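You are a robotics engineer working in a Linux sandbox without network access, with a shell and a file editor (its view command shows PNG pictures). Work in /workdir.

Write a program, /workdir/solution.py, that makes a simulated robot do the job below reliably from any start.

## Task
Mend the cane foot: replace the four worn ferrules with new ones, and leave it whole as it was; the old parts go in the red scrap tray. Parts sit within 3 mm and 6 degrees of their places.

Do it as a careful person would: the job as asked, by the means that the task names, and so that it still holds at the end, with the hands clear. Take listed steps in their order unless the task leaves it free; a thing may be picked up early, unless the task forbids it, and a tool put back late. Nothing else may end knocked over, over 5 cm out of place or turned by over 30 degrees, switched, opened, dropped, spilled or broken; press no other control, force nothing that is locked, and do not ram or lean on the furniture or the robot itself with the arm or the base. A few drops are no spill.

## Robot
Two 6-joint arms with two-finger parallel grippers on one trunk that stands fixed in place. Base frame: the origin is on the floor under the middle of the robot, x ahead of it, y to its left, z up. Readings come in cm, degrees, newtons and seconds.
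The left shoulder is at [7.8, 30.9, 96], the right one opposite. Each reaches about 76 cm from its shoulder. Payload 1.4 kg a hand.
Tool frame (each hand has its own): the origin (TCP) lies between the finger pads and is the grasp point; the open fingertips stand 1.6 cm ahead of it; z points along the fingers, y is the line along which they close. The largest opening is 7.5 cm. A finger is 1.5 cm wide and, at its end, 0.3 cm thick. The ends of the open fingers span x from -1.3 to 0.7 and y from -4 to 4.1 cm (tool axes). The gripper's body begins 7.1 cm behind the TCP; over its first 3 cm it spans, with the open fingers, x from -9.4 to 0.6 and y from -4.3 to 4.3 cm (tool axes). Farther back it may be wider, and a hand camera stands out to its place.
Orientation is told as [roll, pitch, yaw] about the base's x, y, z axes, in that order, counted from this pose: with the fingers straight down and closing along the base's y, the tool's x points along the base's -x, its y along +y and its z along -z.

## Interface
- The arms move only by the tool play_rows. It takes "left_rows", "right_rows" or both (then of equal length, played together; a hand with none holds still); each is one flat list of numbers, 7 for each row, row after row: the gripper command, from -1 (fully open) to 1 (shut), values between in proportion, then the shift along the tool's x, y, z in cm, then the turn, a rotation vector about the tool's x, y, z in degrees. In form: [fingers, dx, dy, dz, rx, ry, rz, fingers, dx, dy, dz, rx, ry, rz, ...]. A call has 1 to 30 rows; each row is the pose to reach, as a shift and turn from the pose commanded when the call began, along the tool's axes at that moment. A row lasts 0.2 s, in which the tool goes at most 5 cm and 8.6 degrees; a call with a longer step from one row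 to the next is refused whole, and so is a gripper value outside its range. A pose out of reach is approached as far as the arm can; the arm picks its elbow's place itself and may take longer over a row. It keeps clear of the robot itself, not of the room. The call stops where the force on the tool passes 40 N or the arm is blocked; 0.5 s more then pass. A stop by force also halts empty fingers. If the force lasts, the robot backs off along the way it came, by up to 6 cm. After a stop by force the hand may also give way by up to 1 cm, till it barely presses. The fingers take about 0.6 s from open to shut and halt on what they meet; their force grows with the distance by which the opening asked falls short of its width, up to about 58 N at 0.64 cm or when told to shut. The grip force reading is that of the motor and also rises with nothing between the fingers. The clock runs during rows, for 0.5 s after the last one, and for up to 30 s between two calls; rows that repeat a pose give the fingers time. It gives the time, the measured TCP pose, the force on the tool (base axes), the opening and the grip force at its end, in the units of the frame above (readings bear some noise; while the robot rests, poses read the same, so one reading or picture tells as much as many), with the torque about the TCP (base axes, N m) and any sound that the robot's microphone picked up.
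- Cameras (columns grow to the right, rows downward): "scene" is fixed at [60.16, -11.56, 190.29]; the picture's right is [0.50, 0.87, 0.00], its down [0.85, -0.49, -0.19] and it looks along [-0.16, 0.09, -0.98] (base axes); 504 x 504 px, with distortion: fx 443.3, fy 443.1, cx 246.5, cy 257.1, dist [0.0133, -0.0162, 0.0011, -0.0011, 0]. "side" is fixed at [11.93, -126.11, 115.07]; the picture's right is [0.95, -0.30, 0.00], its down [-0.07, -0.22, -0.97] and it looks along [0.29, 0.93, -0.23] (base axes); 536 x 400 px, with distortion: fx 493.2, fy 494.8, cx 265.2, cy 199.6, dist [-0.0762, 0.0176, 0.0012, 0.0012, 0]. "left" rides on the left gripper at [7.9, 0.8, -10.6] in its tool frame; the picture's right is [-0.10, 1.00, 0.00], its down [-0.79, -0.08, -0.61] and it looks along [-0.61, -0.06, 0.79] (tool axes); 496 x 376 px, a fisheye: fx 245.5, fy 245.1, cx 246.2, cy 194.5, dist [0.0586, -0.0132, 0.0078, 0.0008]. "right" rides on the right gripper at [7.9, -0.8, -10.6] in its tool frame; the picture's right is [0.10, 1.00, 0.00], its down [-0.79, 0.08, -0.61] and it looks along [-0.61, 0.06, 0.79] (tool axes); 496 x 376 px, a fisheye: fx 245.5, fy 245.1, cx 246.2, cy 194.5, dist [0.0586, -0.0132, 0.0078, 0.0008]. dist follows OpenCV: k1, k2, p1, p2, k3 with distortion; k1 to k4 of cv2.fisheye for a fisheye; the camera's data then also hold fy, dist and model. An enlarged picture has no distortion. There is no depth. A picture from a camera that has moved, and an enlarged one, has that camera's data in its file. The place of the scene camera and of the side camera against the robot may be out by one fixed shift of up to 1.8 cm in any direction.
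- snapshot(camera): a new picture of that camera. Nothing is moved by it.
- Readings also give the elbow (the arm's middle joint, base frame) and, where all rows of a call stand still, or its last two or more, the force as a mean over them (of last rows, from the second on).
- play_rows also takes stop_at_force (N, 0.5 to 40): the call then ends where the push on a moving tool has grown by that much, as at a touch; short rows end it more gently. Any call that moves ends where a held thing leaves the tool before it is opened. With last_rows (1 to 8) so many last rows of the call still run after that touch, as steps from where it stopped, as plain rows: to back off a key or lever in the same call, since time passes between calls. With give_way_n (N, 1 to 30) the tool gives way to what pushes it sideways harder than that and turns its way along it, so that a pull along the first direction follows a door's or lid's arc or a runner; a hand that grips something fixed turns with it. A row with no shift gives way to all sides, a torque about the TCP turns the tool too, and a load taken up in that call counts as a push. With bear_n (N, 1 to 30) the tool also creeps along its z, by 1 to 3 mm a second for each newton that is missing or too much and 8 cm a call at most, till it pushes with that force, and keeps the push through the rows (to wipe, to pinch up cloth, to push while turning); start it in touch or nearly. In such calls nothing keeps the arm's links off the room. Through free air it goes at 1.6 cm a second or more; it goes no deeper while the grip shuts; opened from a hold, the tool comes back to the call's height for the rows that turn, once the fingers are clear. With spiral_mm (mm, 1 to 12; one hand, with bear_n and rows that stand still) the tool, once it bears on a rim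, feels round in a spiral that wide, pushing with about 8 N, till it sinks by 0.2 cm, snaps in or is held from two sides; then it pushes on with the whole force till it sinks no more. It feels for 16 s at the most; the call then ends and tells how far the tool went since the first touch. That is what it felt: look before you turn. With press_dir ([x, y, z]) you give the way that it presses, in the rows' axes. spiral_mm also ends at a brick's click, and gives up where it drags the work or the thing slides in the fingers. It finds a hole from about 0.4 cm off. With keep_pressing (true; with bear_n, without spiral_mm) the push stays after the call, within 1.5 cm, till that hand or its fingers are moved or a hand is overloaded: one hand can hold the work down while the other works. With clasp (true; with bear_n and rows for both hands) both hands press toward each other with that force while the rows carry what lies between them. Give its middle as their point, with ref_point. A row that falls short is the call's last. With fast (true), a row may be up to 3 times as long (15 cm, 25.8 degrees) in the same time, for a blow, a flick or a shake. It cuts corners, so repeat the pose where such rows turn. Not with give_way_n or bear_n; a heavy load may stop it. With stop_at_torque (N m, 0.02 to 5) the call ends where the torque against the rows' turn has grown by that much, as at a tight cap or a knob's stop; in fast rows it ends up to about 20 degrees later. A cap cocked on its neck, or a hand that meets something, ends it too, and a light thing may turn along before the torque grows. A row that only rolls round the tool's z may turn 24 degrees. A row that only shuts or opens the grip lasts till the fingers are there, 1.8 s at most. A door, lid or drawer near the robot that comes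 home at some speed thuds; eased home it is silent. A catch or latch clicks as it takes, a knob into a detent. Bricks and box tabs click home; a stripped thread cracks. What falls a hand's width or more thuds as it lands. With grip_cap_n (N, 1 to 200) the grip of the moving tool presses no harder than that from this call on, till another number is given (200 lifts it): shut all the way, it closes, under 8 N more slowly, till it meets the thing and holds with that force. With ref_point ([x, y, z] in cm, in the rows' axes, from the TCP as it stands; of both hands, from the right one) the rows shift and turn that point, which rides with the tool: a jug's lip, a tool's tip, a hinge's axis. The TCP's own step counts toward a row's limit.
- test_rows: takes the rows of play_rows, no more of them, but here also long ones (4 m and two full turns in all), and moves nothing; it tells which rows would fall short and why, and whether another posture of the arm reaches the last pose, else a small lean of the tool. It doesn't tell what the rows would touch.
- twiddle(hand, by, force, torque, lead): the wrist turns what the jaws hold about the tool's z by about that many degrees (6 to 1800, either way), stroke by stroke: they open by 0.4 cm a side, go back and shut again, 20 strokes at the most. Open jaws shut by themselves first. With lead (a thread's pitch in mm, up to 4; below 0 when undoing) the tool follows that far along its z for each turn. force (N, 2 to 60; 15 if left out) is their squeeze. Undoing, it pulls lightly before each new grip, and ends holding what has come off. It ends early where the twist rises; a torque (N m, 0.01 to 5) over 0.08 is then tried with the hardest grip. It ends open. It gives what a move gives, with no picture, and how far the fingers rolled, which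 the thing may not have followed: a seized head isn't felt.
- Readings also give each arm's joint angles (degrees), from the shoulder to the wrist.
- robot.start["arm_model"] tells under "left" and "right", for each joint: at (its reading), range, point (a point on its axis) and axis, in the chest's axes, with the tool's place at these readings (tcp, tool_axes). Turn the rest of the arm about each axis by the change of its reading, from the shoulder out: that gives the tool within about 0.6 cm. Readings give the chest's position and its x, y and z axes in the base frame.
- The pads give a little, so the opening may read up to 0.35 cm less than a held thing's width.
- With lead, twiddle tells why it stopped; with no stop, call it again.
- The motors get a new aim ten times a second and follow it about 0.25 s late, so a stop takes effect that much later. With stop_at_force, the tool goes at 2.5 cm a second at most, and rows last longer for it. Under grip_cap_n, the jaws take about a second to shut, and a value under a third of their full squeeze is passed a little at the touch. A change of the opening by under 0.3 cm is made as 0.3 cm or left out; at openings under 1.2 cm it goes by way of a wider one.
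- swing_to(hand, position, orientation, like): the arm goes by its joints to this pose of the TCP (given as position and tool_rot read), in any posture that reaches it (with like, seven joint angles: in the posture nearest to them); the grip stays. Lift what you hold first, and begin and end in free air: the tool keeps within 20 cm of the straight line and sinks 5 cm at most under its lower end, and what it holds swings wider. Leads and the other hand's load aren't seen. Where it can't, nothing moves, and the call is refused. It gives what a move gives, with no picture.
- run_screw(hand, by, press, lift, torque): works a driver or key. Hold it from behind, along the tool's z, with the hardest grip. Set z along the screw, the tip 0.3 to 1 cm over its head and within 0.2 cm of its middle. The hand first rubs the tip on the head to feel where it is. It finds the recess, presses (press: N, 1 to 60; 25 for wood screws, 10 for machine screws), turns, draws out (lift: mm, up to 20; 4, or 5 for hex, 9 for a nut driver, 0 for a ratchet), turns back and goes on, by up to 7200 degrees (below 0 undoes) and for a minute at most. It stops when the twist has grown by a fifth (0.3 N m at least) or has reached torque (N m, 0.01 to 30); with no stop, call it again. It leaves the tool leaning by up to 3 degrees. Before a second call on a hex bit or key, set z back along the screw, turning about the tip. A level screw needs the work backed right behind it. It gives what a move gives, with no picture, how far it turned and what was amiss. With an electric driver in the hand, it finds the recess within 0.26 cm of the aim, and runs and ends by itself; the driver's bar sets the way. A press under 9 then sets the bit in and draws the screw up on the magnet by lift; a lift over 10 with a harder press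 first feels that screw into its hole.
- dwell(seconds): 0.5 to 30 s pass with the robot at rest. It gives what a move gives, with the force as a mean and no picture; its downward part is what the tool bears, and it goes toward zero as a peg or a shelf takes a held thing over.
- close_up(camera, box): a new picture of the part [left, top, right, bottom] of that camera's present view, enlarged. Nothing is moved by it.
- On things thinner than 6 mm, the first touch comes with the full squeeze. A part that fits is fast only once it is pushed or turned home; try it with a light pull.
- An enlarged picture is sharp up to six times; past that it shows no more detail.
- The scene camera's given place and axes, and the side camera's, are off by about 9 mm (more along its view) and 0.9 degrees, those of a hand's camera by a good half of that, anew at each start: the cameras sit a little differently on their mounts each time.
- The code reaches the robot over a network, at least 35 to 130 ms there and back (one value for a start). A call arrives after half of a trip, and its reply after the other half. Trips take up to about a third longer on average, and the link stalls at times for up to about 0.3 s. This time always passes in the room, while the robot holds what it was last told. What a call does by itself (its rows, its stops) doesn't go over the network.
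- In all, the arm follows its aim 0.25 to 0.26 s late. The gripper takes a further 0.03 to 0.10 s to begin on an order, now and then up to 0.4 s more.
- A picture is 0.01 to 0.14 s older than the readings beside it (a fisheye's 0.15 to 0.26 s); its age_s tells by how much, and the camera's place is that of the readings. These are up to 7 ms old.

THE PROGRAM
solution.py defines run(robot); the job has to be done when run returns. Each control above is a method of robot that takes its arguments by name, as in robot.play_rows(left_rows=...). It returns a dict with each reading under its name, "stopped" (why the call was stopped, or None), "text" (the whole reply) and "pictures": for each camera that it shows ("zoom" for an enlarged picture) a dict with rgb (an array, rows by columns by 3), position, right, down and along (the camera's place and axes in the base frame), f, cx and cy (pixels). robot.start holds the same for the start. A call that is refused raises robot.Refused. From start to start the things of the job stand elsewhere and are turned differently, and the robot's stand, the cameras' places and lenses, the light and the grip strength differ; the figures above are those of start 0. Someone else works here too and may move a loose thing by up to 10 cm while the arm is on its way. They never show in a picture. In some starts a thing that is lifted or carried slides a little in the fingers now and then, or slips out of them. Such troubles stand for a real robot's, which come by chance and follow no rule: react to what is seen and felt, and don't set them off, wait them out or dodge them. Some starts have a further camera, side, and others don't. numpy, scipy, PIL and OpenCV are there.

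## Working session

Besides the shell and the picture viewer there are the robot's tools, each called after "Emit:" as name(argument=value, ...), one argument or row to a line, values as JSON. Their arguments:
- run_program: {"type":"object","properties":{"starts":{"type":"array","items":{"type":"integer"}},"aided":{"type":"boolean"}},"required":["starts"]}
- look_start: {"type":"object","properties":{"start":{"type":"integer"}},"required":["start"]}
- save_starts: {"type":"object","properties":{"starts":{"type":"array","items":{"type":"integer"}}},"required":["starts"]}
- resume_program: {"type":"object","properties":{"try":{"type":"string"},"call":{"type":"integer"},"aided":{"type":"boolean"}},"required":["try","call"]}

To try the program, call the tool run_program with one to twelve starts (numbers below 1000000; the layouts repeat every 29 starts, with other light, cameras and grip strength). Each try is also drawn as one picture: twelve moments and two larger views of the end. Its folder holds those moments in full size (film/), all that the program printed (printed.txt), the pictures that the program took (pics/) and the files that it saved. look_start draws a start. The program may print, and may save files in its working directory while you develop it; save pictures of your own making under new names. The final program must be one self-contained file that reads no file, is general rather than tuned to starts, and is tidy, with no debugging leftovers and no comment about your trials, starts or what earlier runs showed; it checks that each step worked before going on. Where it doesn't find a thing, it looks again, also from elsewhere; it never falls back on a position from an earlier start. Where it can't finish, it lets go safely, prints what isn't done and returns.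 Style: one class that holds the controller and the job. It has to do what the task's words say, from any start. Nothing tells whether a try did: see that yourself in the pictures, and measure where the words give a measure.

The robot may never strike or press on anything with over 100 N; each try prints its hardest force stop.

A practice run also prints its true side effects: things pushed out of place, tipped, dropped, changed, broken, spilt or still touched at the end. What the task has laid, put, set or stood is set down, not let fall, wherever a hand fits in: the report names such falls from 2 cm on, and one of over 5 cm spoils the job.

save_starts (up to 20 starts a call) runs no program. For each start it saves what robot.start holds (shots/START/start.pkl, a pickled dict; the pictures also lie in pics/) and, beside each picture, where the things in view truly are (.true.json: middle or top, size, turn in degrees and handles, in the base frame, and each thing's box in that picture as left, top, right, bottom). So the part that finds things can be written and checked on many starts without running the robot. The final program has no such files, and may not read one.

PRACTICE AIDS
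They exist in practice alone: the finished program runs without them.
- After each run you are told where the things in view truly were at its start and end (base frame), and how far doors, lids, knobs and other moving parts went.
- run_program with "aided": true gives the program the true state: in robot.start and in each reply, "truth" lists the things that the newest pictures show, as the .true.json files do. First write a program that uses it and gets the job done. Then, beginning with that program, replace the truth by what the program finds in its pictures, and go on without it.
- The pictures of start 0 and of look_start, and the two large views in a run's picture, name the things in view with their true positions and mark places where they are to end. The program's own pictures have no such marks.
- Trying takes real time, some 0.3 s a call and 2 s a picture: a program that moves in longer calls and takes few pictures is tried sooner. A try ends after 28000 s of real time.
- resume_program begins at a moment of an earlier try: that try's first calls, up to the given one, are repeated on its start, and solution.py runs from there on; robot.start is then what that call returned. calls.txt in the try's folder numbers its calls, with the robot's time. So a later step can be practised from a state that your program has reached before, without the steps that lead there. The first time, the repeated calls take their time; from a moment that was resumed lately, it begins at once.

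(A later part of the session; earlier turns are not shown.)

```bash
cd /workdir; ls; wc -l src/*.py dev/dbg.py; cat src/e_job.py
```

```text
dev
pics
runs
shots
solution.py
src
start0
  294 src/a_geom.py
   92 src/b_arm.py
  184 src/c_scene.py
  165 src/d_plan.py
  827 src/e_job.py
   78 dev/dbg.py
 1640 total
from d_plan import *


# ---------------------------------------------------------------- what the hand cameras see

# A finger's outline (x, distance out from the pad, z): along the curved edge, over the tip, up the back.
FINGER_EDGE = np.array([(-4.43, 0, -3.8), (-3.04, 0, -1.7), (-1.64, 0, 0.4), (-0.51, 0, 1.6), (0.55, 0, 1.49),
                        (0.55, 0.27, 1.48), (0.7, 0.43, -0.5), (0.7, 0.92, -2.2), (0.7, 1.64, -3.8)])
FINGER_ROOT = np.array([(0.7, 3.7, -7), (0.7, 0, -7), (-9, 0, -5.7)])
FERRULE_OUTLINE = solid_outline(FERRULE)
ROD_OUTLINE = joined_outline(solid_outline(ROD, 90, floor=-3.0), solid_outline(([(0.72, 0.0)],), 50))


def fit_loose(view, pos, spread, shade):
    """A ferrule at rest near pos. An outline hardly tells a tilt, so lying flat or standing is preferred to leaning."""
    flat = frame_along(ferrule_axis(rad(np.arange(0, 360, 20)), LYING))
    leaning = frame_along(ferrule_axis(*grid(rad(np.arange(0, 360, 30)), rad([60, 105]))))
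    kinds = ((flat, [2, 2, 8], 0.05), (frame_along(np.array([UP, -UP])), [2, 2, 0.01], 0.05), (leaning, [6, 6, 8], 0))
    fits = [(fit_outline(view, FERRULE_OUTLINE, pos, rots, spread, rad(lean), shade), bonus) for rots, lean, bonus in kinds]
    return max(fits, key=lambda pair: pair[0].rank + pair[1])[0]


def fit_seated(view, pos, spread, shade):
    """A ferrule on a leg."""
    return fit_outline(view, FERRULE_OUTLINE, pos, [np.eye(3)], spread, rad([2.5, 2.5, 0.01]), shade)


def fit_rod(view, top, spread):
    """The top of a bare leg. The gap between two legs has a like outline, but not one colour all the way down."""
    def patchiness(pos, rot):
        across = np.outer(np.linspace(-0.6, 0.6, 7), unit(np.cross(pos - view.pos, rot[:, 2])))
        pixels = project(view, pos + across - np.linspace(0.9, 2.8, 8)[:, None, None] * rot[:, 2])
        pixels = pixels[np.all(in_picture(view, pixels) & (sample(view.hidden, pixels) < 0.5), axis=1)]
        return 2 * max(sample(tones(view.rgb), pixels).std(axis=0).mean() - 0.08, 0) if len(pixels) > 2 else 0

    return fit_outline(view, ROD_OUTLINE, top, [np.eye(3)], spread, rad([2.5, 2.5, 0.01]), "other",
                       tries=8 if spread > 0.5 else 3, flaw=patchiness)


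def fit_held(view, hold, width):
    """A new ferrule in the fingers. It may have slid or swung, and is squeezed oval unless it is at a leg's top."""
    pos, rot = view.tool
    oval = np.diag([1, np.interp(width, [2.75, 2.94, 3.08], [0.91, 0.94, 1.0]), 1])
    best = None
    for slide, pivot in ((0, 0), (1.2, 0), (0, -20), (0, 20), (0, -40), (0, 40)):
        swing = turn([0, rad(pivot), 0])
        place = pos + rot @ (PINCH + swing @ (hold.pos - PINCH)) - slide * UP
        fit = fit_outline(view, FERRULE_OUTLINE, place, [rot @ oval @ frame_along(swing @ hold.axis)],
                          [0.35, 0.2, 0.35], rad([1, 5, 1]), "black", frame=rot)
        if best is None or fit.score > best.score + 0.05:
            best = fit
        if best.score > 0.72:
            break
    return best


def calibrate_lens(picture, pos, rot, opening):
    """The hand camera's pose in the tool frame: as given, and as the fingers in its picture show it to be."""
    lens = view_of(picture)
    lens.pos, lens.rot = (lens.pos - pos) @ rot, rot.T @ lens.rot
    given = lens.pos, lens.rot
    finger = FINGER_EDGE + [0, opening / 2, 0]
    fit = fit_outline(lens, line_outline([finger, finger[::-1] * [1, -1, 1]]), np.zeros(3), [np.eye(3)],
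                      0.4, rad(0.5), "black")
    if fit.score > 0.35:
        lens.pos, lens.rot = (lens.pos - fit.pos) @ fit.rot, fit.rot.T @ lens.rot
    return given, lens


def cover_hull(view, corners):
    """Marks a convex thing as hiding what lies behind it."""
    edges = np.linspace(corners[:, None], corners[None], 6).reshape(-1, 3)
    cv2.fillConvexPoly(view.hidden, cv2.convexHull(np.clip(project(view, edges), -9999, 9999).astype(np.int32)), 1.0)


def arm_shadow(view, arm, joints):
    """The pixels of a fixed camera that an arm would cover."""
    centres, radii = arm_balls(arm, joints, arm.opening, arm.hold)
    sizes = view.f[0] * (radii + 1) / np.maximum((centres - view.pos) @ view.rot[:, 2], 5)
    covered = np.zeros_like(view.hidden)
    for (u, v), size in zip(np.clip(project(view, centres), -9999, 9999), sizes):
        cv2.circle(covered, (int(u), int(v)), int(size), 1.0, -1)
    return covered


def nearby(pos, things, reach):
    """How many of the things lie within reach of a place, as seen from above."""
    return sum(np.linalg.norm((thing.pos - pos)[:2]) < reach for thing in things)


def mouth_offset(ferrule, rod):
    """How far a ferrule's mouth is above a leg's top, and how far beside it."""
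    offset = ferrule.pos - 2 * ferrule.axis - rod.pos
    gap = offset @ rod.axis
    return gap, np.linalg.norm(offset - gap * rod.axis)


class CaneMender:
    """Leads both arms and does the job with them. A step that goes wrong raises RuntimeError and is taken anew."""

    def __init__(self, robot):
        self.robot = robot
        self.reading = robot.start
        self.told = ""                      # the whole reply to the last move, with what was heard
        self.chest = np.array(robot.start["chest position"], float)
        self.arms = [self.wake(hand) for hand in HANDS]
        self.views = {name: view_of(picture) for name, picture in robot.start["pictures"].items()}
        self.scene_shift = np.zeros(3)      # how far the scene camera is from its given place
        self.table = self.chest[2] - 22     # a usual working height, until the cane foot is measured
        self.tabletop, self.paper = table_regions(self.views["scene"], self.table)
        self.fitter = self.helper = self.cane = self.tray = self.board = None
        self.legs, self.loose = [], []      # loose: the ferrules on the table or in the tray
        self.missed = []                    # where a hand has reached for a ferrule in vain, and how it was turned
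        self.scrapped = 0
        self.survey_due = self.recovery_due = False

    def wake(self, hand):
        arm = arm_geometry(self.robot.start, hand)
        pos, rot = read_pose(self.robot.start, hand)
        arm.name, arm.opening, arm.hold, arm.parked = hand, FULL_OPENING, None, False
        arm.aim = arm.joints = inverse(arm, pos, rot)[0]
        arm.sag, arm.way, arm.friction = np.zeros(6), np.zeros(6), FRICTION.copy()
        arm.mount, arm.lens = calibrate_lens(self.robot.start["pictures"][hand], pos, rot, self.width(arm))
        return arm

    # ------------------------------------------------------------ moving

    def pose(self, arm):
        return read_pose(self.reading, arm.name)

    def width(self, arm):
        return self.reading[arm.name + "_gripper_width"]

    def send(self, arm, aims, **options):
        """Plays one row for each commanded posture. Tells why they were stopped, if they were."""
        fingers = float(np.clip(1 - 2 * arm.opening / FULL_OPENING, -1, 1))
        for first in range(0, len(aims), 30):
            here, frame = forward(arm, arm.aim)
            pos, rot = forward(arm, aims[first:first + 30])
            rows = np.c_[np.full(len(pos), fingers), (pos - here) @ frame, np.degrees(turn_vector(frame.T @ rot))]
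            self.reading = self.robot.play_rows(**{arm.name + "_rows": rows.ravel().tolist()}, **options)
            arm.joints, arm.aim = inverse(arm, *self.pose(arm))[0], aims[first:first + 30][-1]
            self.told, stopped = self.reading["text"], self.reading["stopped"]
            if stopped:
                self.stay(arm)
                return stopped
        return None

    def stay(self, arm):
        """Commands the pose that the arm has now. Rows count from the command, so after a stop it is set anew."""
        arm.aim, arm.way = arm.joints + arm.sag, np.zeros(6)
        pos, rot = forward(arm, arm.aim)
        angles = Rotation.from_matrix(rot @ FINGERS_DOWN).as_euler("xyz", degrees=True)
        with suppress(self.robot.Refused):
            self.reading = self.robot.swing_to(hand=arm.name, position=pos.tolist(), orientation=angles.tolist(),
                                               like=list(self.reading[arm.name + "_joint angles"]))
            arm.joints = inverse(arm, *self.pose(arm))[0]
            self.told += self.reading["text"]

    def follow(self, arm, stretches, pace=1.0, touch=False):
        """Leads the arm through stretches of postures, commanding ahead of them by what the joints will trail.

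        Where no touch is expected, the trailing is learnt from where the arm comes to rest, and a stop is an error."""
        before, aims = arm.joints, [arm.aim]
        for stretch in stretches:
            path = [aims[-1]]
            for joints in stretch:
                if joints is not before:
                    arm.way = np.clip(arm.way + (joints - before) / rad(0.1), -1, 1)
                path.append(joints + arm.sag + arm.friction * arm.way)
                before = joints
            aims += list(paced(arm, np.array(path), pace))
        arm.parked = False
        stopped = self.send(arm, np.array(aims[1:] + aims[-1:]))
        if touch:
            return
        if stopped:
            raise RuntimeError(f"the {arm.name} arm was {stopped}")
        if np.linalg.norm(self.pose(arm)[0] - forward(arm, before)[0]) > 3:
            self.stay(arm)
            raise RuntimeError(f"something holds the {arm.name} arm back")
        miss = np.clip(before - arm.joints, -rad(1.5), rad(1.5))
        arm.sag = np.clip(arm.sag + 0.45 * miss, -rad(4), rad(4))
        arm.friction = np.clip(arm.friction + 0.15 * miss * arm.way, 0.3 * FRICTION, 3 * FRICTION)

    def move(self, arm, pos, rot=None, **how):
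        """Takes the tool straight to a pose nearby."""
        here, frame = self.pose(arm)
        parts = np.linspace(0, 1, 7)[1:, None]
        rots = turn(parts * turn_vector((frame if rot is None else rot) @ frame.T)) @ frame
        self.follow(arm, [inverse(arm, here + parts * (pos - here), rots)[0]], **how)

    def lift(self, arm, height=HOVER):
        pos, _ = self.pose(arm)
        self.move(arm, pos + height * UP, pace=0.6)

    def grip(self, arm, opening, force=200):
        arm.opening = opening
        self.send(arm, np.array([arm.aim] * 2), grip_cap_n=force)

    def bear(self, arm, joints, *forces, pace=1.0):
        """From a posture at which the tool is held fast, pulls straight up with each force in turn (below zero: pushes).

        Soft joints must be commanded far past the posture for a high force, which the robot allows only for a moment."""
        self.follow(arm, [[joints + strain(arm, joints, force * UP)] for force in forces], pace, touch=True)

    def travel(self, arm, goal, without=()):
        """Takes the arm to a posture, round whatever is in the way."""
        other = self.arms[arm is self.arms[0]]
        room = self.room(without)
        centres, radii = arm_balls(other, other.joints, other.opening)
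        room.blocks += [block(centre, [0, 0, 0], rounding=radius + 3) for centre, radius in zip(centres[-24::2], radii[-24::2])]
        stretches = route(room, arm, goal)
        if stretches is None:
            raise RuntimeError(f"no free way for the {arm.name} arm")
        self.follow(arm, [stretch[1:] for stretch in stretches])

    def hover(self, arm, pos, rot, height=HOVER, without=()):
        """Brings the tool over a pose, with the other arm out of the way."""
        for other in self.arms:
            if other is not arm and not other.parked:
                self.park(other)
        self.travel(arm, inverse(arm, pos + height * UP, rot)[0], without)

    def park(self, arm, wanted=None):
        """Draws an arm in, where it hides the least of the wanted places from the scene camera."""
        view = self.views["scene"]
        pixels = project(view, np.dstack([PLAN_XY, np.full(PLAN_XY.shape[:2], self.table)])[::6, ::6])
        wanted = self.work_area() if wanted is None else wanted
        outward = np.sign(arm.base[1] - self.chest[1])
        postures = [np.r_[outward * rad(bearing), TUCKED] for bearing in (30, 45, 15, 0, -20, -40)]
        costs = [np.sum(sample(arm_shadow(view, arm, joints), pixels) * wanted[::6, ::6]) + 3 * k
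                 for k, joints in enumerate(postures)]
        goal = postures[int(np.argmin(costs))]
        if np.abs(goal - arm.joints).max() > rad(5):
            self.travel(arm, goal)
        arm.parked = True

    # ------------------------------------------------------------ looking

    def look(self, camera, point=None, radius=None):
        """A view in the base frame; with a point, an enlarged one of the ball around it."""
        arm = next((arm for arm in self.arms if arm.name == camera), None)
        if point is None:
            view = view_of(self.robot.snapshot(camera=camera)["pictures"][camera])
        else:
            wide = self.views[camera] if arm is None else arm.lens
            if arm is not None:
                pos, rot = self.pose(arm)
                point = (point - pos) @ rot
            size = np.array(wide.rgb.shape[1::-1])
            half = np.clip(wide.f[0] * radius / np.linalg.norm(point - wide.pos), size[0] / 12, size.min() / 2 - 1)
            middle = np.clip(project(wide, point), half, size - half)
            box = [int(edge) for edge in np.r_[middle - half, middle + half]]
            view = view_of(self.robot.close_up(camera=camera, box=box)["pictures"]["zoom"])
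        view.camera = camera
        if arm is None:
            view.pos = view.pos + self.scene_shift
            for each in self.arms:
                view.hidden = np.maximum(view.hidden, arm_shadow(view, each, each.joints))
            if point is None:
                self.views[camera] = view
            return view
        rot = view.rot @ arm.mount[1].T
        pos = view.pos - rot @ arm.mount[0]
        view.pos, view.rot, view.tool = pos + rot @ arm.lens.pos, rot @ arm.lens.rot, (pos, rot)
        finger = np.vstack([FINGER_EDGE, FINGER_ROOT]) + [0, self.width(arm) / 2, 0]
        for corners in (finger, finger * [1, -1, 1], np.c_[tuple(grid([-9.4, 0.7], [-6, 6], [-7, -10]))]):
            cover_hull(view, pos + corners @ rot.T)
        return view

    def work_area(self):
        near = np.min([np.linalg.norm(PLAN_XY - arm.base[:2], axis=2) for arm in self.arms], axis=0) < 72
        return (near & (self.paper < 0)) * np.where(self.tabletop > 0, 1.0, 0.3 * (self.tabletop > -25))

    def scene_views(self):
        """Pictures of the scene camera, the arms each time uncovering what they hid before."""
        wanted = self.work_area()
        for _ in range(3):
            for arm in self.arms:
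                self.park(arm, wanted)
            view = self.look("scene")
            yield view
< truncated lines 299-554 >
...self.room([leg])
        for other in self.legs:
            if other is not leg:
                in_line = leg.pos + 14 * unit(leg.pos - other.pos)
                room.blocks.append(bar(in_line - 3 * UP, in_line + 6 * UP, 1.0, soft=True))
        costs, pos, rot = best_poses(room, self.fitter, holds, leg.pos[None], UP[None], rises=(0, 3, 5.5))
        tilts = np.arcsin(-rot[:, 0, 2, 0])
        usable = np.array([abs(hold.axis[1]) < 0.3 and place_held(hold)[0] > 0.2 for hold in holds]) & (tilts > rad(38))
        return np.where(usable, costs[:, 0] + 2 * np.maximum(tilts - rad(50), 0), np.inf), pos[:, 0], rot[:, 0]

    def way_stations(self, leg, ferrule=None):
        """Free places to lay a ferrule down, each with an axis and the cost of getting it from there onto the leg."""
        room = self.room([ferrule])
        spots = np.dstack([PLAN_XY, np.full(PLAN_XY.shape[:2], self.table + 1.4)])
        space = np.min([distance_to(obstacle, spots) for obstacle in room.blocks] + [self.tabletop, -self.paper], axis=0)
        reaches = [np.linalg.norm(PLAN_XY - arm.base[:2], axis=2) for arm in (self.fitter, self.helper)]
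        bother = (0.1 * np.maximum(8 - space, 0) ** 2 + 0.02 * np.linalg.norm(spots - leg.pos, axis=2)
                  + 0.01 * np.maximum(np.min(reaches, axis=0) - 44, 0) ** 2)
        usable = (space > 4) & (reaches[0] < 58)
        spots = np.vstack([peaks(np.where(usable & some, -bother, -9), 8, 5) for some in (reaches[1] < 56, reaches[1] >= 56)])
        spots = spots[spots[:, 2] > -8]
        if not len(spots):
            raise RuntimeError("no room to lay a ferrule down")
        spot, way = grid(np.arange(len(spots)), rad(np.arange(0, 360, 20)))
        axes, holds = ferrule_axis(way, LYING), NECK_HOLDS[::2]
        places = np.c_[spots[spot, :2], self.table + resting_height(axes)]
        handling = np.array([best_poses(room, arm, holds, places, axes, rises=(0, HOVER))[0]
                             for arm in (self.fitter, self.helper)])
        onward = np.min(handling[0] + self.fitting_poses(leg, holds)[0][:, None], axis=0, initial=30) - spots[spot, 2]
        for _ in range(2):
            relayed = handling + RELAY + np.min(handling + onward, axis=2, keepdims=True)
            onward = np.minimum(onward, relayed.min(axis=(0, 1)) - spots[spot, 2])
        # A ferrule that can't be laid flat is let go tilted, and sinks onto its side.
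        best = np.argsort(onward.reshape(len(spots), -1))[:, :3] + np.flatnonzero(way == 0)[:, None]
        tilted, tilt = grid(best.ravel(), rad([100, 115]))
        station, tilt = np.r_[np.arange(len(spot)), tilted], np.r_[np.full(len(spot), LYING), tilt]
        axes = ferrule_axis(way[station], tilt)
        return np.c_[places[station, :2], self.table + resting_height(axes)], axes, onward[station] + 10 * (tilt - LYING)

    def plan_pick(self, ferrule, leg):
        """The arm, hold and tool rotation for a loose ferrule that make the rest of its way the easiest."""
        room, options, stations = self.room([ferrule]), [], None
        for arm in (self.fitter, self.helper):
            costs, _, rot = best_poses(room, arm, HOLDS, ferrule.pos[None], ferrule.axis[None])
            costs = costs[:, 0] + [hold.cost for hold in HOLDS]
            for miss in self.missed:
                costs += 3 * nearby(ferrule.pos, [miss], 2.2) * (np.linalg.norm(rot[:, 0] - miss.rot, axis=(1, 2)) < 0.6)
            possible = np.flatnonzero(costs < costs.min() + 6)
            if not len(possible):
                continue
            holds = [HOLDS[k] for k in possible]
            if ferrule.worn:
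                onward = np.full(len(holds), 0.0 if arm is self.fitter else 9.0)
            else:
                stations = stations or self.way_stations(leg, ferrule)
                onward = best_poses(room, arm, holds, *stations[:2], rises=(0, HOVER))[0]
                onward = RELAY + np.min(onward + stations[2], axis=1)
                if arm is self.fitter:
                    onward = np.minimum(onward, self.fitting_poses(leg, holds)[0])
            options += [(costs[k] + rest, arm, HOLDS[k], rot[k, 0]) for k, rest in zip(possible, onward)]
        if not any(np.isfinite(option[0]) for option in options):
            raise RuntimeError("no way to pick up a ferrule")
        return min(options, key=lambda option: option[0])[1:]

    def fetch(self, ferrule, leg):
        """Picks a loose ferrule up. If it lies otherwise than thought, the grasp is planned anew."""
        for _ in range(3):
            arm, hold, rot = self.plan_pick(ferrule, leg)
            arm.opening = FULL_OPENING
            self.hover(arm, ferrule.pos - rot @ hold.pos, rot, without=[ferrule])
            view = self.look(arm.name, ferrule.pos, 5.5)
            seen = fit_loose(view, ferrule.pos, [1.0, 1.0, 0.7], "grey" if ferrule.worn else "black")
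            as_thought = np.linalg.norm(seen.pos - ferrule.pos) < 2.5 and angle_between(seen.axis, ferrule.axis) < rad(14)
            if as_thought or seen.score < 0.6:
                break
            ground = np.clip(seen.pos[2] - resting_height(seen.axis), self.table, self.table + BOARD_HEIGHT)
            ferrule.axis, ferrule.pos = seen.axis, np.r_[seen.pos[:2], ground + resting_height(seen.axis)]
        self.missed.append(Record(pos=ferrule.pos, rot=rot))
        if seen.score < 0.6 or not as_thought:
            raise RuntimeError("a ferrule is not where it was seen")
        self.take_hold(arm, hold, seen, turn_between(ferrule.axis, seen.axis) @ rot, LIGHT_GRIP)
        self.missed.pop()
        arm.hold = Record(**vars(hold), worn=ferrule.worn, offered=False)
        self.loose = [other for other in self.loose if other is not ferrule]
        self.lift(arm)
        self.check_hold(arm)

    def lay_down(self, arm, leg):
        """Lays the ferrule in the hand on the table, if possible so that it can next be taken for the leg."""
        places, axes, onward = self.way_stations(leg)
        costs, pos, rot = best_poses(self.room(), arm, [arm.hold], places, axes)
        best = int(np.argmin(costs[0] + onward))
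        pose = pos[0, best], rot[0, best]
        if not np.isfinite(costs[0, best]):
            pose = self.resting_pose(arm, np.unique(places * [1, 1, 0], axis=0) + self.table * UP)
        if pose is None:
            raise RuntimeError("no way to lay a ferrule down")
        self.hover(arm, *pose, 3)
        self.set_down(arm, *pose)
        self.survey_due |= bool(abs(self.loose[-1].axis[2] - np.cos(LYING)) > 0.1)

    # ------------------------------------------------------------ putting the new ferrules on

    def sight_held(self, leg_top, spread):
        """A view of the ferrule in the fitter's hand and of the leg's top, and that ferrule's pose. Updates the hold."""
        arm, hold = self.fitter, self.fitter.hold
        self.check_hold(arm)
        pos, rot = self.pose(arm)
        ends = np.array([pos + rot @ hold.pos + 1.5 * UP, leg_top - 2.2 * UP])
        view = self.look(arm.name, ends.mean(axis=0), np.linalg.norm(ends[0] - ends[1]) / 2 + spread)
        held = fit_held(view, hold, self.width(arm))
        if held.score < 0.5:
            raise RuntimeError("the ferrule in the hand is not to be seen")
        pos, rot = view.tool
        hold.pos, hold.axis = (held.pos - pos) @ rot, held.axis @ rot
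        cover_hull(view, held.pos + np.vstack([r * heading(np.arange(12) * np.pi / 6) + s * UP
                                               for r, s in ((1.3, -2.05), (1.7, 2))]) @ held.rot.T)
        return view, held

    def put_on(self, leg, pos, rot):
        """Lines the ferrule's mouth up with the leg by sight, slides it on and lets go."""
        arm = self.fitter
        arm.hold.offered = True
        rod, axes = Record(pos=leg.seat + ROD_TOP * UP), []
        self.hover(arm, pos + leg.seat - leg.pos, rot, ROD_TOP + 5.3, [leg])
        leg.state = "loose"                 # should the ferrule get away from here on, it may end on the leg
        for attempt in range(12):
            spread = 0.25 if attempt else 0.8
            view, held = self.sight_held(rod.pos, spread)
            rod = fit_rod(view, rod.pos, spread)
            if rod.score < 0.5:
                raise RuntimeError("the bare leg is not to be seen")
            axes.append(rod.axis)
            rod.axis = unit(np.median(axes + [UP], axis=0))
            (gap, aside), askew = mouth_offset(held, rod), angle_between(held.axis, rod.axis)
            if 0 < gap < 1.0 and aside < 0.13 + 0.015 * attempt and askew < rad(5):
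                if self.slide_on(rod, gap):
                    break
                gap = -1.0
            if gap < 0.1:
                self.move(arm, self.pose(arm)[0] + (1.0 - gap) * UP, touch=True)
            rot = turn_between(rot @ arm.hold.axis, rod.axis) @ rot
            along, off = place_held(arm.hold)
            if rot[2, 2] > -np.cos(rad(78)) or along > 2.5 or off > 0.9:
                raise RuntimeError("a ferrule has shifted in the fingers")
            self.sink_to(arm, rod.pos + (2.5 + 4 * max(askew - rad(6), 0)) * rod.axis - rot @ arm.hold.pos, rot)
        else:
            raise RuntimeError("a ferrule doesn't go onto its leg")
        self.grip(arm, 5.0)
        arm.hold = None
        self.lift(arm, 4)

    def slide_on(self, rod, gap):
        """Lowers the ferrule over the leg in two stages, looking after each. Tells whether it went on."""
        arm = self.fitter
        for depth in (0.9, 2.2):
            self.move(arm, self.pose(arm)[0] - (gap + depth) * UP, pace=0.2, touch=True)
            gap, aside = mouth_offset(self.sight_held(rod.pos, 0.25)[1], rod)
            if gap > -0.45 * depth or aside > 0.7:
                return False
        return True

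    def sink_to(self, arm, pos, rot):
        """Comes to a pose from above, every joint always from the same side, so that it then sinks straight on."""
        goal, above = inverse(arm, np.array([pos, pos + UP]), np.array([rot, rot]))[0]
        side = np.where(np.abs(above - goal) > rad(0.1), np.sign(above - goal), 1)
        back = goal + side * np.maximum(np.abs(above - goal), rad(0.6))
        self.follow(arm, [[back], [goal]], pace=0.3)

    def press_home(self, leg):
        """Takes the ferrule anew from above and pushes it home. If no snap is heard, tries it with a light pull."""
        arm = self.fitter
        self.seize(leg)
        self.bear(arm, arm.joints, -8, pace=0.3)
        joints = arm.joints
        for force in TUGS:
            self.bear(arm, joints, -force, -force, -3)
            fast = "heard: snap" in self.told
            if fast:
                break
        else:
            self.bear(arm, joints, 0, pace=0.3)
            height = self.pose(arm)[0][2]
            self.bear(arm, joints, 6, pace=0.3)
            fast = self.pose(arm)[0][2] - height < 0.45
            self.bear(arm, joints, -3, pace=0.3)
        self.grip(arm, 5.0)
        self.lift(arm)
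        if not fast:
            raise RuntimeError("a new ferrule doesn't hold on its leg")
        leg.state = "done"

    # ------------------------------------------------------------ the job

    def step(self):
        """Does the next thing that is due. Tells whether there was one."""
        def leg_that_is(state):
            return next((leg for leg in self.legs if leg.state == state), None)

        def effort(ferrule):
            return np.linalg.norm(ferrule.pos - self.cane.pos) + 50 * self.misses(ferrule)

        holder = next((arm for arm in self.arms if arm.hold), None)
        strays = [each for each in self.loose if each.worn and not self.in_tray(each) and self.misses(each) < 3]
        spares = [each for each in self.loose if not each.worn]
        leg = leg_that_is("bare")
        if self.recovery_due:
            self.recover()
        elif self.board is None:
            self.find_cane()
            self.register()
        elif holder and holder.hold.worn:
            self.scrap(holder)
            self.survey_due |= not leg_that_is("worn")
        elif holder:
            self.deliver(holder, leg)
        elif self.survey_due or self.tray is None:
            self.survey()
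        elif leg_that_is("worn"):
            self.pull_off(leg_that_is("worn"))
        elif strays:
            self.fetch(min(strays, key=effort), None)
        elif leg_that_is("loose"):
            self.press_home(leg_that_is("loose"))
            self.survey_due = not (leg and spares)
        elif leg and spares:
            self.fetch(min(spares, key=effort), leg)
        else:
            return False
        return True

    def deliver(self, arm, leg):
        """Puts the new ferrule in the hand on the leg, or else lays it down where it can be taken better."""
        leg = leg or self.legs[0]
        cost, pos, rot = (part[0] for part in self.fitting_poses(leg, [arm.hold]))
        if arm is self.fitter and leg.state == "bare" and np.isfinite(cost) and not arm.hold.offered:
            self.put_on(leg, pos, rot)
        else:
            self.lay_down(arm, leg)

    def recover(self):
        """After a step has gone wrong: frees the hands that hold nothing loose, and has the table looked over."""
        self.recovery_due, self.survey_due = False, bool(self.board)
        for arm in self.arms:
            if arm.hold:
                self.send(arm, np.array([arm.aim] * 8))
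                arm.hold = arm.hold if self.width(arm) > 1.5 else None
            if not arm.hold and arm.opening < 3:
                self.grip(arm, 5.0)
            pos, _ = self.pose(arm)
            if pos[2] < self.table + FOOT_HEIGHT + 4 and not arm.parked:
                self.move(arm, pos + 4 * UP, touch=True)

    def withdraw(self):
        """Sets down whatever is still held and draws both arms in."""
        for arm in self.arms:
            if arm.hold:
                self.lay_down(arm, self.legs[0])
        for arm in self.arms:
            self.park(arm)

    def attempt(self, action):
        """What the action returns, or None if it goes wrong."""
        try:
            return action()
        except (RuntimeError, self.robot.Refused) as mishap:
            print("Trouble:", mishap)
            self.recovery_due = True
            return None

    def run(self):
        mishaps = 0
        for _ in range(120):
            busy = self.attempt(self.step)
            mishaps += busy is None
            if busy is False or mishaps > 14:
                break
        if self.recovery_due:
            self.attempt(self.recover)
        self.attempt(self.withdraw)
        fitted = sum(leg.state == "done" for leg in self.legs)
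        if fitted < 4 or self.scrapped < 4:
            print(f"Not done: {4 - fitted} new ferrules are not fitted, {max(4 - self.scrapped, 0)} worn ones not scrapped.")
        else:
            print("Done: four new ferrules are fitted, and the worn ones are in the scrap tray.")


def run(robot):
    CaneMender(robot).run()
```

```bash
cd /workdir; sed -n 296,556p src/e_job.py
```

```text
        for view in self.scene_views():
            tops, _ = guess_cane(view, self.table + FOOT_HEIGHT)
            zoom = self.look("scene", tops.mean(axis=0), 14)
            fits = [fit_outline(zoom, FERRULE_OUTLINE, top - 2 * UP, [np.eye(3)], [0.4, 0.4, 0.3], 0.005, "grey", tries=2)
                    for top in tops]
            good = np.array([fit.score for fit in fits]) > 0.4
            if good.sum() >= 3:
                break
        else:
            raise RuntimeError("the cane foot is not to be seen")
        seen = on_level(zoom, project(zoom, [fit.pos + 1.5 * UP for fit in fits]), tops[0, 2] - 0.5)[good] @ [1, 1j, 0]
        stretch, middle = np.polyfit(LEG_PLACES[good] @ [1, 1j, 0], seen, 1)
        middle = zoom.pos + ([middle.real, middle.imag, tops[0, 2] - 0.5] - zoom.pos) / abs(stretch)
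        self.table = middle[2] + 0.5 - FOOT_HEIGHT
        self.cane = Record(pos=np.r_[middle[:2], self.table], rot=turn(np.angle(stretch) * UP))
        self.fitter, self.helper = sorted(self.arms, key=lambda arm: np.linalg.norm(arm.base - self.cane.pos))
        self.legs = [Record(pos=self.cane.pos + self.cane.rot @ place + (FOOT_HEIGHT - 2) * UP, state="worn")
                     for place in LEG_PLACES]
        self.legs.sort(key=lambda leg: np.linalg.norm(leg.pos - self.fitter.base))
        self.tabletop, self.paper = table_regions(view, self.table)

    def register(self):
        """Finds how far the scene camera is off, by looking at a ferrule from close by."""
        leg = self.legs[0]
        pos, rot, _ = self.leg_grasp(leg)
        expected = leg.pos
        for height, spread in ((9.0, 1.8), (HOVER, 0.8)):
            self.hover(self.fitter, pos + expected - leg.pos, rot, height, [leg])
            seen = fit_seated(self.look(self.fitter.name, expected, 2.8 + 2 * spread), expected, spread, "grey")
            if seen.score < 0.4:
                raise RuntimeError("the hand camera doesn't see the ferrule that the scene camera shows")
            expected = seen.pos
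        shift = expected - leg.pos
        self.scene_shift, self.table = self.scene_shift + shift, self.table + shift[2]
        for thing in (self.cane, self.views["scene"], *self.legs):
            thing.pos = thing.pos + shift
        for leg in self.legs:
            leg.seat = leg.pos              # where the hand camera sees the middle of a seated ferrule
        self.map_table(self.views["scene"])

    def map_table(self, view):
        self.tabletop, self.paper = table_regions(view, self.table)
        board = find_board(view, self.table)
        if self.board is None or board.score > 0.8 * self.board.score:
            self.board = board
        tray = find_tray(view, self.table, self.tabletop > -15)
        if tray.share > 0.5:
            for ferrule in filter(self.in_tray, self.loose):
                ferrule.pos = ferrule.pos + tray.pos - self.tray.pos
            self.tray = tray

    def in_tray(self, ferrule):
        return self.tray is not None and bool(depth_in_tray(self.tray, ferrule.pos) > 0.5)

    def survey(self):
        """Finds the tray and all ferrules that are not on a leg or in a hand."""
        found = []
        for k, view in enumerate(chain(self.scene_views(), self.hand_views())):
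            if k == 0 or (self.tray is None and view.camera == "scene"):
                self.map_table(view)
            self.add_ferrules(view, found)
            if self.tray is not None and not self.unaccounted(found):
                break
        if self.tray is None:
            raise RuntimeError("the scrap tray is not to be seen")
        hidden = [old for old in self.loose if old.worn and self.in_tray(old) and not nearby(old.pos, found, 2.8)]
        self.loose, self.survey_due = found + hidden[:max(self.scrapped - sum(map(self.in_tray, found)), 0)], False

    def unaccounted(self, loose):
        """How many of the eight ferrules are neither among these nor on a leg, in a hand or in the tray."""
        held = [arm.hold for arm in self.arms if arm.hold]
        loose = [ferrule for ferrule in loose if self.misses(ferrule) < 2]
        new = sum(not thing.worn for thing in loose + held) + sum(leg.state in ("loose", "done") for leg in self.legs)
        worn = sum(thing.worn for thing in loose + held) + sum(leg.state == "worn" for leg in self.legs)
        worn += max(self.scrapped - sum(thing.worn and self.in_tray(thing) for thing in loose), 0)
        return max(4 - new, 0) + max(4 - worn, 0)

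    def misses(self, ferrule):
        return nearby(ferrule.pos, self.missed, 2.2)

    def add_ferrules(self, view, found):
        """Takes a closer look at each spot that may be a loose ferrule."""
        spots = rubber_spots(plan_of(view, self.table + 1.5)) * np.sqrt(self.work_area())
        spots *= plan_of(view, self.table + 1.5, view.hidden) < 0.5
        zoom = None
        for x, y, strength in peaks(spots, 24, 2.5):
            spot = np.array([x, y, self.table + 1.5])
            if strength < (0.16 if self.unaccounted(found) else 0.35):
                break
            if self.on_cane(view, spot) or nearby(spot, found, 2.2):
                continue
            if zoom is None or not in_picture(zoom, project(zoom, spot + 3.5 * heading(np.arange(6)))).all():
                zoom = self.look(view.camera, spot, 9)
            fit = fit_loose(zoom, spot, [0.5, 0.5, 0.4], "grey")
            pos = self.at_rest(zoom, fit)
            if fit.score > 0.72 and not nearby(pos, found, 2.2):
                found.append(Record(pos=pos, axis=fit.axis, worn=looks_worn(zoom, fit)))

    def on_cane(self, view, spot):
        """Whether what shows at this spot is a part of the cane foot or its clamp."""
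        ray = np.linspace(spot, spot + (view.pos - spot) * FOOT_HEIGHT / (view.pos - spot)[2], 12)
        return any(distance_to(part, ray).min() < 0 for part in self.cane_blocks())

    def at_rest(self, view, ferrule):
        """The place on a ferrule's line of sight at which it rests on the table or the peg board."""
        ends = ferrule.pos + np.outer([-1.6, 1.6], ferrule.axis)
        inside = np.abs((ends - self.board.pos) @ turn(self.board.yaw * UP))[:, :2].max(axis=1) < BOARD_HALF - 0.4
        height = self.table + resting_height(ferrule.axis) + BOARD_HEIGHT * inside.all()
        return on_level(view, project(view, ferrule.pos), height)

    # ------------------------------------------------------------ what is in the way

    def cane_blocks(self, without=()):
        blocks = [block(self.cane.pos + 2 * UP, [6.2, 6.2, 2.2], self.cane.rot)]
        for leg in self.legs:
            bend = np.r_[leg.pos[:2], self.table + 5.6]
            blocks.append(bar(self.cane.pos + 4.6 * UP, bend, 1.0))
            if not any(leg is other for other in without):
                blocks.append(bar(bend + 2 * UP, leg.pos + UP, 1.7))
        return blocks

    def room(self, without=()):
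        """Everything that a hand has to keep clear of, but for the things it is after."""
        blocks = [block(self.chest + [3, 0, -7], [11, 38, 3]), bar(self.chest - 60 * UP, self.chest + 70 * UP, 8)]
        if self.cane:
            blocks += self.cane_blocks(without)
        if self.tray:
            rot = turn(self.tray.yaw * UP)
            for side in ([1, 0], [-1, 0], [0, 1], [0, -1]):
                middle = self.tray.pos + rot @ np.r_[side * TRAY_HALF, TRAY_HEIGHT / 2]
                blocks.append(block(middle, np.r_[np.abs(side[::-1]) * TRAY_HALF, TRAY_HEIGHT / 2], rot))
        if self.board:
            rot = turn(self.board.yaw * UP)
            blocks.append(block(self.board.pos, [BOARD_HALF, BOARD_HALF, BOARD_HEIGHT], rot, soft=True))
            blocks += [block(self.board.pos + rot @ peg, [0, 0, 2.1], rounding=0.8, soft=True) for peg in PEG_PLACES]
        blocks += [bar(other.pos - 0.8 * other.axis, other.pos + other.axis, 1.6, soft=True)
                   for other in self.loose if not any(other is thing for thing in without)]
        return Record(table=self.table, paper=self.paper, blocks=blocks)

    # ------------------------------------------------------------ taking the worn ferrules off

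    def leg_grasp(self, leg):
        """The tool's pose and hold for a ferrule on a leg: nearly upright, where the arm is stiffest along the leg."""
        slopes = rad(np.arange(0, 46, 3))
        holds = [hold_across(slope, HEAD, pinch=np.array([-0.4, 0, -0.1])) for slope in slopes]
        costs, pos, rot = best_poses(self.room([leg]), self.fitter, holds, leg.pos[None], UP[None], rises=(0, 3, 6))
        best = int(np.argmin(costs[:, 0] + 12 * (slopes - rad(12)) ** 2))
        if not np.isfinite(costs[best, 0]):
            raise RuntimeError("a leg is out of reach")
        return pos[best, 0], rot[best, 0], holds[best]

    def take_hold(self, arm, hold, seen, rot, force):
        """Goes down round a ferrule that the hand camera has just seen, and shuts the fingers on it."""
        pos = seen.pos - rot @ hold.pos
        arm.opening = hold.width + 1.6
        self.move(arm, pos, rot, pace=0.5)
        if np.linalg.norm(self.pose(arm)[0] - pos) > 0.3:
            self.move(arm, pos, rot, touch=True)
        self.grip(arm, 0, force)
        if self.width(arm) > hold.width + 0.1:
            self.grip(arm, 0, force)
        if not 1.9 < self.width(arm) < hold.width + 0.3:
            raise RuntimeError(f"the {arm.name} hand shut on {self.width(arm):.1f} cm, which is no ferrule")

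    def seize(self, leg):
        """Takes a firm hold of the ferrule on a leg. A leg that turns out to have none is noted as bare."""
        arm = self.fitter
        pos, rot, hold = self.leg_grasp(leg)
        arm.opening, hold.worn, hold.offered = FULL_OPENING, leg.state == "worn", False
        self.hover(arm, pos, rot, without=[leg])
        view = self.look(arm.name, leg.seat, 4.4)
        seen = fit_seated(view, leg.seat, 0.8, "grey" if hold.worn else "black")
        if seen.score < 0.5:
            if fit_rod(view, leg.seat + ROD_TOP * UP, 0.8).score > max(seen.score, 0.45):
                leg.state = "bare"
            raise RuntimeError("no ferrule is to be seen on a leg")
        if hold.worn:
            leg.seat = seen.pos
        self.take_hold(arm, hold, seen, turn_between(UP, seen.axis) @ rot, FIRM_GRIP)
        return hold

    def pull_off(self, leg):
        arm, hold = self.fitter, self.seize(leg)
        (start, rot), joints = self.pose(arm), arm.joints
        for force in TUGS:
            self.bear(arm, joints, force, force, 16)
            if self.pose(arm)[0][2] - start[2] > 2:
                break
        else:
            self.bear(arm, joints, 0)
            raise RuntimeError("a worn ferrule doesn't come off")
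        self.move(arm, start + max(6, self.pose(arm)[0][2] - start[2]) * UP, rot, touch=True)
        self.check_hold(arm)
        arm.hold, leg.state = hold, "bare"

    def scrap(self, arm):
        """Sets the worn ferrule in the hand down on a free part of the tray's floor."""
        floor = np.c_[tuple(grid(np.linspace(-6.5, 6.5, 8), np.linspace(-4, 4, 5), [0.4]))]
        pose = self.resting_pose(arm, self.tray.pos + floor @ turn(self.tray.yaw * UP).T)
        if pose is None:
            self.lay_down(arm, self.legs[0])
            return
        self.hover(arm, *pose, 6)
        if not arm.hold.offered and tray_has_moved(self.look("scene"), self.tray):
            arm.hold.offered = True
            self.survey()
            return
        self.set_down(arm, *pose)
        self.scrapped += 1

    def resting_pose(self, arm, spots):
        """The best tool pose for setting the ferrule in the hand down on one of the spots, whichever way up."""
        spot, way, tilt = grid(np.arange(len(spots)), rad(np.arange(-180, 180, 15)), rad(np.arange(0, 61, 10)))
        here, frame = self.pose(arm)
        rot = tool_rotation(way, tilt)
        for drop in (0.0, 0.7, 1.4):
            places = spots[spot] + np.outer(drop + resting_height(rot @ arm.hold.axis), UP)
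            pos = places - rot @ arm.hold.pos
            costs = pose_costs(self.room(), arm, pos, rot, arm.hold.width + 1.0, rises=(0, 3, 6))
            costs += np.linalg.norm(rot - frame, axis=(1, 2)) + 0.02 * np.linalg.norm(pos - here, axis=1)
            for other in self.loose:
                costs += 2 * np.maximum(5 - np.linalg.norm(places - other.pos, axis=1), 0) ** 2
            if np.isfinite(costs.min()):
                return pos[np.argmin(costs)], rot[np.argmin(costs)]
        return None

    def set_down(self, arm, pos, rot):
        hold = arm.hold
        self.move(arm, pos - 0.2 * UP, rot, pace=0.5, touch=True)
        self.check_hold(arm)
        self.grip(arm, hold.width + 1.0)
        arm.hold = None
        self.loose.append(Record(pos=pos + rot @ hold.pos, axis=rot @ hold.axis, worn=hold.worn))
        self.lift(arm, 6)

    def check_hold(self, arm):
        if self.width(arm) < 1.5:
            raise RuntimeError(f"a ferrule has slipped out of the {arm.name} hand")

    # ------------------------------------------------------------ bringing the new ferrules

    def fitting_poses(self, leg, holds):
        """For each hold: the cost and the tool's pose for putting a ferrule on a leg with both in side view."""
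        room = self.room([leg])
        for other in self.legs:
            if other is not leg:
                in_line = leg.pos + 14 * unit(leg.pos - other.pos)
                room.blocks.append(bar(in_line - 3 * UP, in_line + 6 * UP, 1.0, soft=True))
        costs, pos, rot = best_poses(room, self.fitter, holds, leg.pos[None], UP[None], rises=(0, 3, 5.5))
        tilts = np.arcsin(-rot[:, 0, 2, 0])
        usable = np.array([abs(hold.axis[1]) < 0.3 and place_held(hold)[0] > 0.2 for hold in holds]) & (tilts > rad(38))
        return np.where(usable, costs[:, 0] + 2 * np.maximum(tilts - rad(50), 0), np.inf), pos[:, 0], rot[:, 0]

    def way_stations(self, leg, ferrule=None):
        """Free places to lay a ferrule down, each with an axis and the cost of getting it from there onto the leg."""
        room = self.room([ferrule])
        spots = np.dstack([PLAN_XY, np.full(PLAN_XY.shape[:2], self.table + 1.4)])
        space = np.min([distance_to(obstacle, spots) for obstacle in room.blocks] + [self.tabletop, -self.paper], axis=0)
        reaches = [np.linalg.norm(PLAN_XY - arm.base[:2], axis=2) for arm in (self.fitter, self.helper)]
        bother = (0.1 * np.maximum(8 - space, 0) ** 2 + 0.02 * np.linalg.norm(spots - leg.pos, axis=2)
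                  + 0.01 * np.maximum(np.min(reaches, axis=0) - 44, 0) ** 2)
```

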